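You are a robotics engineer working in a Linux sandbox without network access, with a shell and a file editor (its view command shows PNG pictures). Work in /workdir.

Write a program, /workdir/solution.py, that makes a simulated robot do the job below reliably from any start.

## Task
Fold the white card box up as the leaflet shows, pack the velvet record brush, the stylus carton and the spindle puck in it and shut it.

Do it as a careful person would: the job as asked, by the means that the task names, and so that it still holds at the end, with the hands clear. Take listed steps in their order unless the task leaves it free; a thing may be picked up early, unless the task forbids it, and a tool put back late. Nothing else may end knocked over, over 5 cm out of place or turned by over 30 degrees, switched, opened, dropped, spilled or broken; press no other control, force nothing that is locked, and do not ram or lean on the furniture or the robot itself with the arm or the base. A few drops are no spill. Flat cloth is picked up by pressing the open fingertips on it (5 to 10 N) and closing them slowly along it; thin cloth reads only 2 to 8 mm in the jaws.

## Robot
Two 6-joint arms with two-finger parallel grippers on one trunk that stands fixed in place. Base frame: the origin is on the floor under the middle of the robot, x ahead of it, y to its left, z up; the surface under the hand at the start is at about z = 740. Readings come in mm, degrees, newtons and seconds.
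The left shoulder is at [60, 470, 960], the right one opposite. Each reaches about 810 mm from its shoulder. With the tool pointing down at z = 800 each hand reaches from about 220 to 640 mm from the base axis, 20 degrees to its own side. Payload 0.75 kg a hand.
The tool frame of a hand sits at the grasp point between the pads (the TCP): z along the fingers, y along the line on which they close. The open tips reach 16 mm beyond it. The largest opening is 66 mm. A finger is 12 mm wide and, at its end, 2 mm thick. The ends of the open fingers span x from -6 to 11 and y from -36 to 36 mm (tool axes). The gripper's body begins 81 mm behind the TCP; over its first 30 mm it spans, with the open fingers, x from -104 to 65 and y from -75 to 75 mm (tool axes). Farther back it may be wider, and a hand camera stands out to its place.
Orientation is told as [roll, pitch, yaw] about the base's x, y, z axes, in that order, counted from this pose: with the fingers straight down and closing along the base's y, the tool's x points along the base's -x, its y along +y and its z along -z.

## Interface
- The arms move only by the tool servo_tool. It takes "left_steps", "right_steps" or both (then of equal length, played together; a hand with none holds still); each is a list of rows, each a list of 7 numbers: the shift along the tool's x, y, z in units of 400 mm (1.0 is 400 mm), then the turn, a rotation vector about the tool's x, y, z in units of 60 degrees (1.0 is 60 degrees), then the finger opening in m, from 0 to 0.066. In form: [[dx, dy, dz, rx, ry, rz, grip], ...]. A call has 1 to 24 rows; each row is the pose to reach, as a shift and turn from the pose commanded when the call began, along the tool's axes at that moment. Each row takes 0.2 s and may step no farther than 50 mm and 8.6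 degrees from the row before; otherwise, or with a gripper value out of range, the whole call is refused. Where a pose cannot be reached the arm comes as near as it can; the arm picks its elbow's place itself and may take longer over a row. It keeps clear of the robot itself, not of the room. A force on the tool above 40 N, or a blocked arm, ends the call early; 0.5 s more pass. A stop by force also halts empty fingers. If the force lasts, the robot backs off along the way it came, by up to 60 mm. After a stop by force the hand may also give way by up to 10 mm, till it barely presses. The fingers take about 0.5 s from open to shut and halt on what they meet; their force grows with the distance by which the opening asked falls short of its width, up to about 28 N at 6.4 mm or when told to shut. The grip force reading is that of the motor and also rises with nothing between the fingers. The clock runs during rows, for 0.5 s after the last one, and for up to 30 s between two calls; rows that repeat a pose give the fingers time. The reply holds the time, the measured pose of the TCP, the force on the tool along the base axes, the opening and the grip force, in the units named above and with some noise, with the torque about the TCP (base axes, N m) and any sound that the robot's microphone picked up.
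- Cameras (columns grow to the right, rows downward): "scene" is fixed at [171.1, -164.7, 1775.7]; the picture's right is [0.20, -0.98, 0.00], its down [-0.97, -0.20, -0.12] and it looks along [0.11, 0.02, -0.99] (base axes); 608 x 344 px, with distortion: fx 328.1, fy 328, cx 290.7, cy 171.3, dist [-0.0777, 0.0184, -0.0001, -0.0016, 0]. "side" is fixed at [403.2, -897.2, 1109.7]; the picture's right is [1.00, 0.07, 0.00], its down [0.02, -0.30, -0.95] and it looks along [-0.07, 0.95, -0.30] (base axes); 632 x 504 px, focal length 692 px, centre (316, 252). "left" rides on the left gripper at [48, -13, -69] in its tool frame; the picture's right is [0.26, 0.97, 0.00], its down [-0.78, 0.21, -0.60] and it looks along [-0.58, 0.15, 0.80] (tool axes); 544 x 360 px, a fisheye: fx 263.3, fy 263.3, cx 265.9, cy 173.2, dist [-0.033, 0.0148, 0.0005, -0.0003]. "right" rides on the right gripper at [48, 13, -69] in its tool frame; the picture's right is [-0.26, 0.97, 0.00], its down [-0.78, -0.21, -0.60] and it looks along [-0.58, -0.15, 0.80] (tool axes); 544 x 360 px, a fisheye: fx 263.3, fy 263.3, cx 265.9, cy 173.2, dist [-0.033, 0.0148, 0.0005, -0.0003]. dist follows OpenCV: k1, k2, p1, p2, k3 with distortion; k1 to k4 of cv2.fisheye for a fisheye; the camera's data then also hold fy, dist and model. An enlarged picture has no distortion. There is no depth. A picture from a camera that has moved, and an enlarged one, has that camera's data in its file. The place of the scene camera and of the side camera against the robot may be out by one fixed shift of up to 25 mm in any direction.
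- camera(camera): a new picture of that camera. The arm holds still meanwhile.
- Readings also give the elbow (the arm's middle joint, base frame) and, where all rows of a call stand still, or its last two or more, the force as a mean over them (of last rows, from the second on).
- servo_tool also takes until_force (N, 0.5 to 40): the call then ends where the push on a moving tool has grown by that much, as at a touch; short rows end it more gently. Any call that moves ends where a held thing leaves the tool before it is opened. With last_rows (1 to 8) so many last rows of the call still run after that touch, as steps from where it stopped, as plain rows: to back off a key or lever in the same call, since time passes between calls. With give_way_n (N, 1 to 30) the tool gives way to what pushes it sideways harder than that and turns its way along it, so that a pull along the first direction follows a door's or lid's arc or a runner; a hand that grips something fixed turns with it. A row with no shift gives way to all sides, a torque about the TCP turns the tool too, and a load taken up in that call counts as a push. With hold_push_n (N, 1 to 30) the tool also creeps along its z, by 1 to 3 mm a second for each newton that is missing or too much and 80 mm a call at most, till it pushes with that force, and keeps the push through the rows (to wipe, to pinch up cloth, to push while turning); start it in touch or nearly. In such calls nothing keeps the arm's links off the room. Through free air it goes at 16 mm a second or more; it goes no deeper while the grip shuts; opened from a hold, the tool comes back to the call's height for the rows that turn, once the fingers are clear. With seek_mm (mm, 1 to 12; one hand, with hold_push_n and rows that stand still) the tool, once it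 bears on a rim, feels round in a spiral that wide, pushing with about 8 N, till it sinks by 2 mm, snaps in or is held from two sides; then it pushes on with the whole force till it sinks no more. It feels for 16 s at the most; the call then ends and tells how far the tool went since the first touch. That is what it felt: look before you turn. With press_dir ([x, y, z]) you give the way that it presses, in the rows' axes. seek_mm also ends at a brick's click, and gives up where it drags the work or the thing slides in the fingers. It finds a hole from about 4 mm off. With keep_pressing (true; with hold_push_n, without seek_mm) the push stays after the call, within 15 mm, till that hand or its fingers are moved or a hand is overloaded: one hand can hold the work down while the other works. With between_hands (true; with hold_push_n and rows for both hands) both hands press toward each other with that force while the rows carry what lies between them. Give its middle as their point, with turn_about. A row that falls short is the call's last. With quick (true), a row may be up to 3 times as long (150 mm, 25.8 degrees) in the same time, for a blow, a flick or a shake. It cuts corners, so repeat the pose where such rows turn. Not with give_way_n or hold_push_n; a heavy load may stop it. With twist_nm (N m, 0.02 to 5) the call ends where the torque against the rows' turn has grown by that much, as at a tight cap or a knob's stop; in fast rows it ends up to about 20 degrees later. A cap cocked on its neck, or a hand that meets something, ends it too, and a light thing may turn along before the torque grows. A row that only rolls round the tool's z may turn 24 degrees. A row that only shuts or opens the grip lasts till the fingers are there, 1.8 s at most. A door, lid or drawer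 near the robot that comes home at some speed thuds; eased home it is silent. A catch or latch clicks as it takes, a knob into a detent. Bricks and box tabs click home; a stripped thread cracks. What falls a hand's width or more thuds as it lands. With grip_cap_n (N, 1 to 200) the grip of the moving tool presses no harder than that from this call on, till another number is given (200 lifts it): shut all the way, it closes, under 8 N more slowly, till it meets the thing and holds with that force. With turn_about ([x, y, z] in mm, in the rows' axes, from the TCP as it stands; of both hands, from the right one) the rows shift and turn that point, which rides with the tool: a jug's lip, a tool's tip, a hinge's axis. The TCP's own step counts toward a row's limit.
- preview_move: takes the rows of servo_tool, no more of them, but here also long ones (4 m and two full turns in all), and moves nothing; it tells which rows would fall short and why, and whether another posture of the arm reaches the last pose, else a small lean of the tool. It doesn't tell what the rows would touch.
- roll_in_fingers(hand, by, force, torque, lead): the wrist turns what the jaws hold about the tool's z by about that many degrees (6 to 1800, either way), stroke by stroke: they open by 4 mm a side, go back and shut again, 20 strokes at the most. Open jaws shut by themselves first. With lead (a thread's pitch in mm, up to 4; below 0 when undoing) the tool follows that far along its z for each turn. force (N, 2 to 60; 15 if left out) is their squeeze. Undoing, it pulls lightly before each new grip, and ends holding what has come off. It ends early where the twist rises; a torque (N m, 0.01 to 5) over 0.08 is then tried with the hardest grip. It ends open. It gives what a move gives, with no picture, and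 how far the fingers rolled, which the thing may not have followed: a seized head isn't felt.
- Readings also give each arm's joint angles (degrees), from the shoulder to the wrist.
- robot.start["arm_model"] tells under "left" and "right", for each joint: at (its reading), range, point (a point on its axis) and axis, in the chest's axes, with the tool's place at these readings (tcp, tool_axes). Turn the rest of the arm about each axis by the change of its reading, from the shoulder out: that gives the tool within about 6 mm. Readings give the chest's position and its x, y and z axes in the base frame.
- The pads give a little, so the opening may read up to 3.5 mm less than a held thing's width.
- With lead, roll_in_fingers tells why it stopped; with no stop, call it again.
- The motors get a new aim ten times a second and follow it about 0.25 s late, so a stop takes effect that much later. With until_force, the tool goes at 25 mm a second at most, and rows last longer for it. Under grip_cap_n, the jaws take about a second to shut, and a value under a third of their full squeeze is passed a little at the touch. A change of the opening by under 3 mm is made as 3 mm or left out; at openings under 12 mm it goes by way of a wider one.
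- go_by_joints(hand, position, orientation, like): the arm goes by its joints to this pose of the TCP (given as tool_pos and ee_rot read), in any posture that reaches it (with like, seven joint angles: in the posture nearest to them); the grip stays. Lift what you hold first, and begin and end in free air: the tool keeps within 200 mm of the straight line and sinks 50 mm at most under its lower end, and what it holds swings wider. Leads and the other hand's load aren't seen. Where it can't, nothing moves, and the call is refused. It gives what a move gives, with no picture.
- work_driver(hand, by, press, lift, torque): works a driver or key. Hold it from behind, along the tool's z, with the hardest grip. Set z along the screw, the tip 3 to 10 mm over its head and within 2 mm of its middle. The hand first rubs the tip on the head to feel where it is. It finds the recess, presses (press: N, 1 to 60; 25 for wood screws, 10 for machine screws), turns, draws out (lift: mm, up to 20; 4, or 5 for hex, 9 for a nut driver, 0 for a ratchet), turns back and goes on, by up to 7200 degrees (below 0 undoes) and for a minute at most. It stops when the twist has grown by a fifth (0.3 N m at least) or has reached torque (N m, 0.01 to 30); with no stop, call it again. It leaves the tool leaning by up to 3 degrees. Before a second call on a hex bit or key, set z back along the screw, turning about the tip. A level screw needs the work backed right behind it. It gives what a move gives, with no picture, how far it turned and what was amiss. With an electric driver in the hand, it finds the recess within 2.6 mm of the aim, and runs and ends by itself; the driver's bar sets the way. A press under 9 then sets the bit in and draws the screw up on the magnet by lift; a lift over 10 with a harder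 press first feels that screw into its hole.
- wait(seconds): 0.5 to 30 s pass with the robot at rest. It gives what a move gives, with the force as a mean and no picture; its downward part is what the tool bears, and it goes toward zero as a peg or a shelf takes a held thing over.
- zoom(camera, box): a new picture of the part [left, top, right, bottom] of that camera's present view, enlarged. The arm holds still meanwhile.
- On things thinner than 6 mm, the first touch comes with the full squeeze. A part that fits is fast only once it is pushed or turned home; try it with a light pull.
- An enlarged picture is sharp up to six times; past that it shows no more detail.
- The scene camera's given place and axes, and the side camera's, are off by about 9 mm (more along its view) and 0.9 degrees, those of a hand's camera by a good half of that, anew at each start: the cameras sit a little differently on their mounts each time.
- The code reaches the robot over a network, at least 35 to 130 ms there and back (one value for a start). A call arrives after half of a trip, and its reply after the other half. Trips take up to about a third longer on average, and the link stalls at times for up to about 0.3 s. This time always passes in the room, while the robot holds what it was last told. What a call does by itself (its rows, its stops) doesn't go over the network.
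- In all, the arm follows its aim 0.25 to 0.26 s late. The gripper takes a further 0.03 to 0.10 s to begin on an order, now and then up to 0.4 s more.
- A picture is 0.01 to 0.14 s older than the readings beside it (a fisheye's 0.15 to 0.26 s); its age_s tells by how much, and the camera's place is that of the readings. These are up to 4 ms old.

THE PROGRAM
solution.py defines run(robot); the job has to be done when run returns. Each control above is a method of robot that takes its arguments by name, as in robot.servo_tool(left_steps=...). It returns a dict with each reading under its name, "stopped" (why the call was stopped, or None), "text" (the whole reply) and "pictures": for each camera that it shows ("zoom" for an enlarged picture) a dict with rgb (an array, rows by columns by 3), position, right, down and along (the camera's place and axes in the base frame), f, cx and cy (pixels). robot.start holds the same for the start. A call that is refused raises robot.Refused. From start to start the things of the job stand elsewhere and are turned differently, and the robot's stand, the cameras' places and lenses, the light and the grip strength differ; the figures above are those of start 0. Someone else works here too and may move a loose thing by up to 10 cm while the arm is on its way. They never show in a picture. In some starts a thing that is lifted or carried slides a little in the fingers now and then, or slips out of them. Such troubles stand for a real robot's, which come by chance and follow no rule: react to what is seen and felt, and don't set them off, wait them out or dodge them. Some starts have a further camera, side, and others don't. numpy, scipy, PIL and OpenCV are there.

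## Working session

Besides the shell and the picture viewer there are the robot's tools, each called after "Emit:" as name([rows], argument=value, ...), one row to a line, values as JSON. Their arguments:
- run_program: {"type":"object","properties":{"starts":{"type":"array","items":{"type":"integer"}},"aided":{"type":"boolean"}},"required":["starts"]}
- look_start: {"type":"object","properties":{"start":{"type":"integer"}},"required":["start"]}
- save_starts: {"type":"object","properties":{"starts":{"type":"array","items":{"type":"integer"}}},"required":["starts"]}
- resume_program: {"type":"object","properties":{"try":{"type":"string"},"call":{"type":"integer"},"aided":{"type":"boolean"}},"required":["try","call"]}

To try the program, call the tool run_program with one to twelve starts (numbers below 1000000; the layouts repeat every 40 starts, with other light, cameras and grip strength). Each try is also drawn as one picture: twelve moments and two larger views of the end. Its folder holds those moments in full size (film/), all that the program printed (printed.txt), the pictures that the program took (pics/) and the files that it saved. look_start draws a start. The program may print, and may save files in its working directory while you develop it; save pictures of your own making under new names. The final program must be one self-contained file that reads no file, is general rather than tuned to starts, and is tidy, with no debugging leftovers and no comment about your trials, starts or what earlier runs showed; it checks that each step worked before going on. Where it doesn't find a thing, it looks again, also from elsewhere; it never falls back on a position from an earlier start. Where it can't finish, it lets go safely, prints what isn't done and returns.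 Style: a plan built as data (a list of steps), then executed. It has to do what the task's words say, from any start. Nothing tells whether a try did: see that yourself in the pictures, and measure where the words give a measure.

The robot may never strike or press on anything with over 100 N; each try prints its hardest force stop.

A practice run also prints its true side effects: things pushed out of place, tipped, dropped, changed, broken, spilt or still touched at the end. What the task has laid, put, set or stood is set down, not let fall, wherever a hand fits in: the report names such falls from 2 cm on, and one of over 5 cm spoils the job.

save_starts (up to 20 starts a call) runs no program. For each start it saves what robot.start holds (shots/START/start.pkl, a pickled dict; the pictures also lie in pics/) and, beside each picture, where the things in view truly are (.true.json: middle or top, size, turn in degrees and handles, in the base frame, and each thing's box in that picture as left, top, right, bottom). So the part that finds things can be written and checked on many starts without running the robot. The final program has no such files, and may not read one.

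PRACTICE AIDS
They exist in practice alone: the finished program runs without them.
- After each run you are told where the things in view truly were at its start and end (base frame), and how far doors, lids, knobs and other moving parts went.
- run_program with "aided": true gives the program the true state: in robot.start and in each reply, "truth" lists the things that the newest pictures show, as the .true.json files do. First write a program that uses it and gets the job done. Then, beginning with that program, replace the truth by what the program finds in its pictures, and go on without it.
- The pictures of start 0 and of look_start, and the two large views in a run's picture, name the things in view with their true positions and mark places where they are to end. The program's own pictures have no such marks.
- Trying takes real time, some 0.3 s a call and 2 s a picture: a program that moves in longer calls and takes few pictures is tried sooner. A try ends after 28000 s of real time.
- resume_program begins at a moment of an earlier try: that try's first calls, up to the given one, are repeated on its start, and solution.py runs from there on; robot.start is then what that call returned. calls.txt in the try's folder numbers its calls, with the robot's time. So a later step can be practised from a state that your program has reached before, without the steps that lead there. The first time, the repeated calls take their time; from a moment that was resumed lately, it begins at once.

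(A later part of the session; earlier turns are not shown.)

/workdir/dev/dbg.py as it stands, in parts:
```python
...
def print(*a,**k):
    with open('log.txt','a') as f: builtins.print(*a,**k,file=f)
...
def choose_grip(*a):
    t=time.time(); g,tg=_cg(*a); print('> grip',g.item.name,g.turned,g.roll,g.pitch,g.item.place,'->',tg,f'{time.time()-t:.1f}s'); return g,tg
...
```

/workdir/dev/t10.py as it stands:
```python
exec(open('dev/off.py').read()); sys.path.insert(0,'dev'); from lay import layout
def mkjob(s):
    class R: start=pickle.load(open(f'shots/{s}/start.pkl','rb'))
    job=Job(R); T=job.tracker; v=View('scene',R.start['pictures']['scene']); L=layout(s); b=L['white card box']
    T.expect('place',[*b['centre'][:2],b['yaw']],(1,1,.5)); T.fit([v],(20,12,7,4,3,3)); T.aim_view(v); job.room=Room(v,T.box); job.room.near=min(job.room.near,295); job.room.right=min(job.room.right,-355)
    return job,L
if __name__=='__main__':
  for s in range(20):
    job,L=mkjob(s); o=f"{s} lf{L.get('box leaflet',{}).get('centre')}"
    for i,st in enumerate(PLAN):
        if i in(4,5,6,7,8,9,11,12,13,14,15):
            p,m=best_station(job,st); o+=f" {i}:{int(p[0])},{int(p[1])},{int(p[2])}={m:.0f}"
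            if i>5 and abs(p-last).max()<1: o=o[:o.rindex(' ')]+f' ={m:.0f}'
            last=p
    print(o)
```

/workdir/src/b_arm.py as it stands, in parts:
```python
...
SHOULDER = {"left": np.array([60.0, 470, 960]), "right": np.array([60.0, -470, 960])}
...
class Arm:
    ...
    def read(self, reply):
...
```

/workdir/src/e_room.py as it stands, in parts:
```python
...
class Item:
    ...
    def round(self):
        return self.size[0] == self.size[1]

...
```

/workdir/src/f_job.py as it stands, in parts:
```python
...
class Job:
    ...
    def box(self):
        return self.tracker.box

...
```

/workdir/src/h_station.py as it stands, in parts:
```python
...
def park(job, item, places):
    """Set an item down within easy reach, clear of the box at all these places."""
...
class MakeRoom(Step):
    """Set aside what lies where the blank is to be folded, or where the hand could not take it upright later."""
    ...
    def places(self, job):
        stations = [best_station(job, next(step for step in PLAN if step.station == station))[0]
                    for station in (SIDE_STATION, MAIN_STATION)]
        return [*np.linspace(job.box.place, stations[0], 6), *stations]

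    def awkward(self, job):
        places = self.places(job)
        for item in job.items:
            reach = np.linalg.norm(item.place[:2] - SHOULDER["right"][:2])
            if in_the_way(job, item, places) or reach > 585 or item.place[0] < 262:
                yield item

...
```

View /workdir/shots/5/pics/000_scene.png

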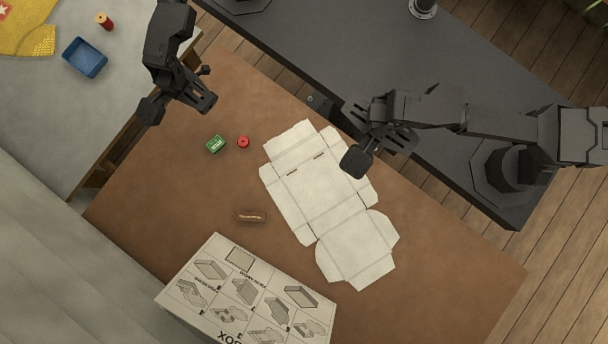

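```bash
cd /workdir && cat dev/off.py dev/lay.py | head -40; cat > dev/t11.py <<'E'
exec(open('dev/t10.py').read().split("if __name__")[0])
class Stop(Exception): pass
def fake_move(job,item,targets,level=0.0):
    try:
        g,t=choose_grip(job,item,targets,level,level>0); print('   ',item.name.split()[-1],item.place.round(),f'd={np.linalg.norm(item.place[:2]-SHOULDER["right"][:2]):.0f}',(g.turned,g.roll,g.pitch),'->',t.round()); item.place=t
    except Trouble as e: print('    FAIL',item.name,item.place,len(targets))
move_item=fake_move
for s in map(int,sys.argv[1:] or range(20)):
    job,L=mkjob(s); print(s,job.box.place.round(),'near',job.room.near,'right',job.room.right)
    for it in job.items: t=L[it.name]; it.place=np.array([*t['centre'][:2],t['yaw']],float)
    m=MakeRoom()
    for it in sorted(m.awkward(job),key=lambda i:i.place[1]): park(job,it,m.places(job))
E
python3 dev/t11.py
```

```text
# offline helpers
import glob,pickle,json,time,sys
for f in sorted(glob.glob('src/*.py')): exec(open(f).read())
np.set_printoptions(precision=2,suppress=True,linewidth=200)
def overlay(T,view,box=None,scale=2,win=3):
    box=box or T.box; r=Rims(view,box); o=cv2.resize(np.clip(view.rgb,0,255).astype(np.uint8)[:,:,::-1],None,fx=scale,fy=scale)
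    off,found=view.nearest_edges(r.pixels,r.normals,win)
    for p,d,f in zip(r.pixels,off,found): cv2.circle(o,tuple(map(int,(p+.5)*scale)),1,(0,200,0) if f and abs(d)<1.3 else (0,0,255),-1)
    return o
def grid(I,cols,out='pics/a.png'):
    H=max(i.shape[0] for i in I); W=max(i.shape[1] for i in I); I=[cv2.copyMakeBorder(i,0,H-i.shape[0],0,W-i.shape[1],0) for i in I]
    while len(I)%cols: I.append(I[0]*0)
    cv2.imwrite(out,np.vstack([np.hstack(I[k:k+cols]) for k in range(0,len(I),cols)]))
def qof(r,h): return Arm(h,r).q
def loadpic(f):
    d=json.load(open(f+'.json')); d=d.get('camera',d) if isinstance(d.get('camera'),dict) else d
    d['rgb']=cv2.imread(f+'.png')[:,:,::-1].copy(); return d
def q_from_cam(h,pic):
    s=1 if h=='left' else -1
    M=Rotation.from_matrix(np.array([[s*.256,-.7756,-.577],[.9667,s*.2054,s*.153],[0,-.5968,.8024]])).as_matrix()
    R=np.array([pic[k] for k in('right','down','along')]).T@M.T; R=Rotation.from_matrix(R).as_matrix()
    return inverse(h,np.array(pic['position'])-R@[47.8,-s*12.8,-69.2],R)
import json,glob,numpy as np
def layout(s):
    T={}
    for f in glob.glob(f'shots/{s}/pics/*.true.json'):
        for t in json.load(open(f))['things']: T[t['name']]=t
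    return T
if __name__=='__main__':
  for s in range(20):
    T=layout(s); b=T['white card box']; l=T.get('box leaflet')
    o=f"{s:2d} box {b['centre'][:2]} {b['yaw']:4.0f} "
    if l:
        a=np.radians(l['yaw']); u=np.array([np.cos(a),np.sin(a)]); v=np.array([-u[1],u[0]]); v*=np.sign(v[0]); c=np.array(l['centre'][:2])
        o+=f"leaf foot {(c-v*l['size'][1]/2+u*210).round()} {(c-v*l['size'][1]/2-u*210).round()} "
    o+=' '.join(str([int(x) for x in T[n]['centre'][:2]]) for n in('velvet record brush','stylus carton','spindle puck') if n in T)
    print(o,[n for n in T if 'white' not in n and n not in('velvet record brush','stylus carton','spindle puck','box leaflet')])
0 [299. -28.   4.] near 204.0 right -468.0
    carton [ 414. -326.  -95.] d=382 (0, 0, 0) -> [ 420. -360.    0.]
    puck [ 236. -306. -141.] d=241 (315, 0, -16) -> [ 270. -360. -180.]
1 [450. 249.  34.] near 231.0 right -357.0
    puck [ 405. -223.  -91.] d=424 (0, 0, 0) -> [ 510. -270.  -90.]
    brush [ 427.  -64. -132.] d=547 (180, 0, 0) -> [ 300. -285.  -90.]
    carton [568. -51. -41.] d=659 (90, 0, -24) -> [ 555. -195.  -90.]
2 [474. 157.  -9.] near 295 right -355
    carton [ 426. -140.   38.] d=493 (0, 0, 0) -> [ 510. -270.   90.]
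    brush [ 285.  -23. -102.] d=500 (0, 0, 0) -> [ 555. -210. -135.]
3 [373. 128.  -5.] near 295 right -355
    carton [ 514. -223.  130.] d=517 (0, 0, 0) -> [ 555. -240.   90.]
    puck [ 343. -191. -122.] d=397 (0, 0, 0) -> [ 510. -315. -135.]
    FAIL velvet record brush [ 611. -111.   70.] 0
4 [373.  34. -31.] near 201.0 right -504.0
    puck [ 348. -243.  -25.] d=367 (0, 0, 0) -> [ 405. -345.  -45.]
5 [405.  69. -21.] near 234.0 right -438.0
    carton [ 493. -256.  -10.] d=483 (0, 0, 0) -> [ 510. -270.  -90.]
    puck [ 437. -193.  -76.] d=468 (0, 0, 0) -> [ 435. -345.  -90.]
    FAIL velvet record brush [603. -36. 124.] 40
6 [373. 138.  21.] near 295 right -355
    brush [ 451. -194.   78.] d=479 (0, 0, 0) -> [ 555. -240.   45.]
    carton [ 275. -112.   50.] d=418 (0, 0, 0) -> [ 495. -300.   90.]
    FAIL spindle puck [217.  30. 154.] 4
7 [316. 110.  12.] near 207.0 right -355
    carton [ 337. -185.  -73.] d=397 (0, 0, 0) -> [ 300. -270.  -90.]
    brush [ 561. -133.  -33.] d=604 (180, 0, 16) -> [ 555. -255.  -90.]
8 [343.  69.   3.] near 201.0 right -453.0
    carton [ 437. -241.   93.] d=441 (0, 0, 0) -> [ 525. -255.   90.]
    puck [ 465. -150.   19.] d=516 (0, 0, 0) -> [ 540. -165.    0.]
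9 [270.  11.  -1.] near 204.0 right -501.0
    brush [ 241. -269.  113.] d=270 (180, -15, 0) -> [ 270. -345.   90.]
    carton [ 418. -183.  -77.] d=459 (0, 0, 0) -> [ 510. -270.  -90.]
10 [359. -11.  42.] near 207.0 right -504.0
    brush [ 295. -237.   29.] d=331 (0, 0, 0) -> [ 285. -270.  -45.]
11 [419. 193.  18.] near 295 right -355
    carton [ 443. -251. -100.] d=441 (0, 0, 0) -> [ 510. -270.  -90.]
    brush [ 451. -108.  -24.] d=533 (0, 0, 0) -> [ 555. -210.   45.]
    puck [327. -74. -29.] d=478 (0, 0, 0) -> [ 585. -300.  -45.]
12 [309. 153. -18.] near 207.0 right -355
    carton [ 310. -146.  -72.] d=409 (0, 0, 0) -> [ 285. -255.    0.]
    puck [459. -60.   5.] d=572 (0, 0, 0) -> [ 555. -210.    0.]
    brush [485.   9.  16.] d=640 (0, 0, -24) -> [ 540. -300.    0.]
13 [264. 130. -29.] near 204.0 right -399.0
    brush [ 351. -274.   14.] d=351 (0, 0, 0) -> [ 300. -285.   90.]
    carton [ 291. -150.   78.] d=395 (0, 0, 0) -> [ 390. -330.    0.]
    puck [ 468.  -55. -162.] d=582 (0, 0, 0) -> [ 555. -195. -180.]
14 [478. 121. -16.] near 282.0 right -355
    puck [ 391. -295. -156.] d=374 (45, 0, 0) -> [ 510. -300. -135.]
    brush [ 591. -186.  -13.] d=602 (0, 0, -8) -> [ 570. -225.   45.]
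    carton [ 346. -117.   26.] d=454 (0, 0, 0) -> [ 315. -255.   90.]
15 [410. 167. -19.] near 295 right -355
    brush [ 597. -169.  117.] d=616 (0, -8, 0) -> [ 570. -225.   45.]
    carton [402. -95. -61.] d=508 (0, 0, 0) -> [ 495. -270.  -90.]
    puck [516. -56.   7.] d=616 (0, 0, -16) -> [ 585. -315.    0.]
16 [343. 198.  35.] near 295 right -355
    carton [ 531. -200.   46.] d=543 (0, 0, 0) -> [ 555. -210.   90.]
    brush [474. -53. -70.] d=588 (0, 0, 0) -> [ 540. -300.    0.]
    FAIL spindle puck [236. -46. 121.] 0
17 [339. 106.  -7.] near 195.0 right -453.0
    brush [ 490. -305.  158.] d=461 (0, 0, 0) -> [ 510. -300.   90.]
    puck [ 228. -286.   19.] d=249 (135, 0, -24) -> [ 270. -285.    0.]
    carton [ 272. -148. -107.] d=386 (90, 0, 8) -> [ 345. -345. -180.]
18 [325. 135.  30.] near 207.0 right -355
    brush [ 458. -178. -114.] d=494 (0, 0, 0) -> [ 540. -225.  -90.]
    puck [ 260. -153. -174.] d=375 (0, 0, -16) -> [ 270. -255. -180.]
    carton [475. -79. -38.] d=570 (0, 0, 0) -> [ 495. -285.    0.]
19 [303.  38.  -5.] near 207.0 right -384.0
    brush [ 336. -278.   55.] d=336 (0, 0, 0) -> [ 300. -315.  -45.]
    puck [ 436. -215.  -76.] d=454 (0, 0, 0) -> [ 510. -270.  -90.]
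    carton [ 619. -214.  -76.] d=615 (90, 0, -16) -> [ 585. -315.  -45.]
```

```bash
cd /workdir && wc -l src/*.py && cat mk.sh && cat dev/dbg.py
```

```text
    90 src/a_head.py
   384 src/b_arm.py
   144 src/c_box.py
   257 src/d_eye.py
   130 src/e_room.py
   295 src/f_job.py
   151 src/g_items.py
   172 src/h_station.py
   335 src/i_fold.py
   213 src/j_lid.py
    60 src/k_plan.py
  2231 total
#!/bin/bash
# usage: [CP=runs/NNN*/cp_x.pkl] [LAST=5] mk.sh go  -> dev build
cd /workdir; cat src/*.py dev/dbg.py $(for n in "$@"; do echo dev/$n.py; done) > solution.py
echo "LAST=${LAST:-99}; STALE=${STALE:-0}" >> solution.py
if [ -n "$CP" ]; then f=$(ls $CP | tail -1); echo "STATE='$(base64 -w0 $f)'" >> solution.py; python3 -c "import pickle;print('$f call',pickle.load(open('$f','rb'))['n'])"; else echo "STATE=None" >> solution.py; fi
python3 -m py_compile solution.py

# ======== DEV ========
import builtins, pickle, json, time, io, sys, base64, zlib
np.set_printoptions(precision=1,suppress=True,linewidth=200)
def print(*a,**k):
    with open('log.txt','a') as f: builtins.print(*a,**k,file=f)
SHORT={'right side':'RS','left side':'LS','right front ear':'RFE','left front ear':'LFE','right back ear':'RBE','left back ear':'LBE','front wall':'FW','wall top':'WT','inner wall':'IW','back wall':'BW','lid':'LID','right lid wing':'RW','left lid wing':'LW','lid flap':'FL'}
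LONG={'RW':'right wing','LW':'left wing','FL':'flap',**{v:k for k,v in SHORT.items() if v not in('RW','LW','FL')}}
ABBR={v:k for k,v in LONG.items()}
TRUTH={}; SHOWN={}; G=dict(job=None,t=0,rec=[],keep=True)
def tru(r):
    for t in r.get('truth',[]):
        n=t['name'].replace('white card box ','')
        if n in SHORT: TRUTH[SHORT[n]]=t['now']
        elif n=='white card box': TRUTH['box']=tuple(int(v) for v in (*t['centre'],t['yaw'],t['tilt']))
        elif 'centre' in t: TRUTH[n.split()[-1]]=tuple(int(v) for v in (*t['centre'],t['yaw'],t['tilt']))
def news():
    new={k:v for k,v in TRUTH.items() if (max(abs(np.subtract(v,SHOWN.get(k,0)))[:3])>1 if isinstance(v,tuple) else abs(v-SHOWN.get(k,0))>.9)}
    SHOWN.update(new); return ' '.join(f'{k}={v}'.replace(' ','') for k,v in new.items())
def caller():
    f=sys._getframe(2); o=[]
    while f and f.f_code.co_name not in('run','carry_out'):
        if f.f_code.co_name not in('play','move','move_both','fly','stay','g','w','<listcomp>','dev_play','split_play'): o.append(f'{f.f_code.co_name}:{f.f_lineno}')
        f=f.f_back
    return '<'.join(o[:2])
class Counted:
    def __init__(s,robot,n=0): s.r=robot; s.n=n; s.start=robot.start; s.Refused=robot.Refused
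    def __getattr__(s,k):
        if k in('r','n'): raise AttributeError(k)
        f=getattr(s.r,k)
        def g(**kw):
            out=f(**kw); s.n+=1; tru(out); G['t']=out.get('time_s',G['t'])
            for key in out:
                if key=='heard' or 'out of reach' in key or (key=='stopped' and out[key]): print('!!',key,str(out[key])[:200])
            return out
        return g
_play=Arms.play
def dev_play(s,paths,*a,**k):
    try: _play(s,paths,*a,**k)
    finally:
        F=G['job'].box.frame
        for h in paths:
            m=s[h]; n=m.now(m.aim); print(f"  {s.robot.n} {caller()} {h[0]}",F.local(n.point),'e',F.axes.T@(n.point-m.aim.point),'F',(F.axes.T@m.force).round().astype(int),f'o{m.opening}/{m.squeeze}',news())
Arms.play=dev_play
_match=Job.match
def dev_match(s,views,ranges,searches,*a):
    if G['keep']: G['rec'].append(dict(n=s.robot.n,state=s.tracker.state.copy(),doubt=s.tracker.doubt.copy(),views=[(v.camera,v.lens,v.q) for v in views],args=(ranges,searches,*a),truth=dict(TRUTH)))
    ok=_match(s,views,ranges,searches,*a); b=s.box; T=s.tracker
    o=f"* {s.robot.n} {caller()} {'+'.join(v.camera[0] for v in views)} {'ok' if ok else 'FAIL'} {G['fit']} at {b.place}"
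    if 'box' in TRUTH: o+=f" d{b.place-np.array(TRUTH['box'])[[0,1,3]]}"
    for n in CREASES:
        t=TRUTH.get(ABBR[n],b.angle[n])
        if any(n in g for g in ranges) or abs(t-b.angle[n])>2: o+=f" {ABBR[n]}={b.angle[n]:.0f}({t-b.angle[n]:+.0f}~{T.spread(n)[0]:.1f})"
    print(o); return ok
Job.match=dev_match
_fit=Tracker.fit
def dev_fit(s,*a):
    p,ok=_fit(s,*a); G['fit']=f'{ok.sum()}/{len(ok)}'; return p,ok
Tracker.fit=dev_fit
class Pk(pickle.Pickler):
    def persistent_id(s,o):
        if isinstance(o,Counted): return 'robot'
        n=getattr(o,'__name__',None)
        if isinstance(n,str) and globals().get(n) is o: return n
def checkpoint(job,name):
    b=io.BytesIO(); room=job.room
    if room: room.chart.rgb=room.chart.points=room.chart.pale=room.chart.seen=None; room.gap=room.gap.round()
    Pk(b).dump((job,dict(TRUTH))); open(f'cp_{name}.pkl','wb').write(pickle.dumps(dict(n=job.robot.n,z=zlib.compress(b.getvalue()))))
def start(robot):
    tru(robot.start)
    if STATE is None: job=Job(Counted(robot))
    else:
        st=pickle.loads(base64.b64decode(STATE)); r=Counted(robot,st['n'])
        class Un(pickle.Unpickler):
            def persistent_load(s,k): return r if k=='robot' else globals()[k]
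        job,t=Un(io.BytesIO(zlib.decompress(st['z']))).load(); TRUTH.update(t); tru(robot.start); news()
    G['job']=job; return job
_notice=notice
def notice(job,item,view,*a):
    ok=_notice(job,item,view,*a); t=TRUTH.get(item.name.split()[-1]); p=item.place
    print(f"+ {job.robot.n} {caller()} {view.camera[0]} {item.name.split()[-1]}",(p,item.level,t and np.r_[p[:2]-t[:2],wrap(p[2]-t[3],180)]) if ok else 'not seen'); return ok
_best=best_station
_slide=slide
def slide(job,target): print('> slide',job.box.place,'->',target); _slide(job,target)
_cg=choose_grip
def choose_grip(*a):
    t=time.time(); g,tg=_cg(*a); print('> grip',g.item.name,g.turned,g.roll,g.pitch,g.item.place,'->',tg,f'{time.time()-t:.1f}s'); return g,tg
def dump(): pickle.dump(G['rec'],open('rec.pkl','wb'))
```

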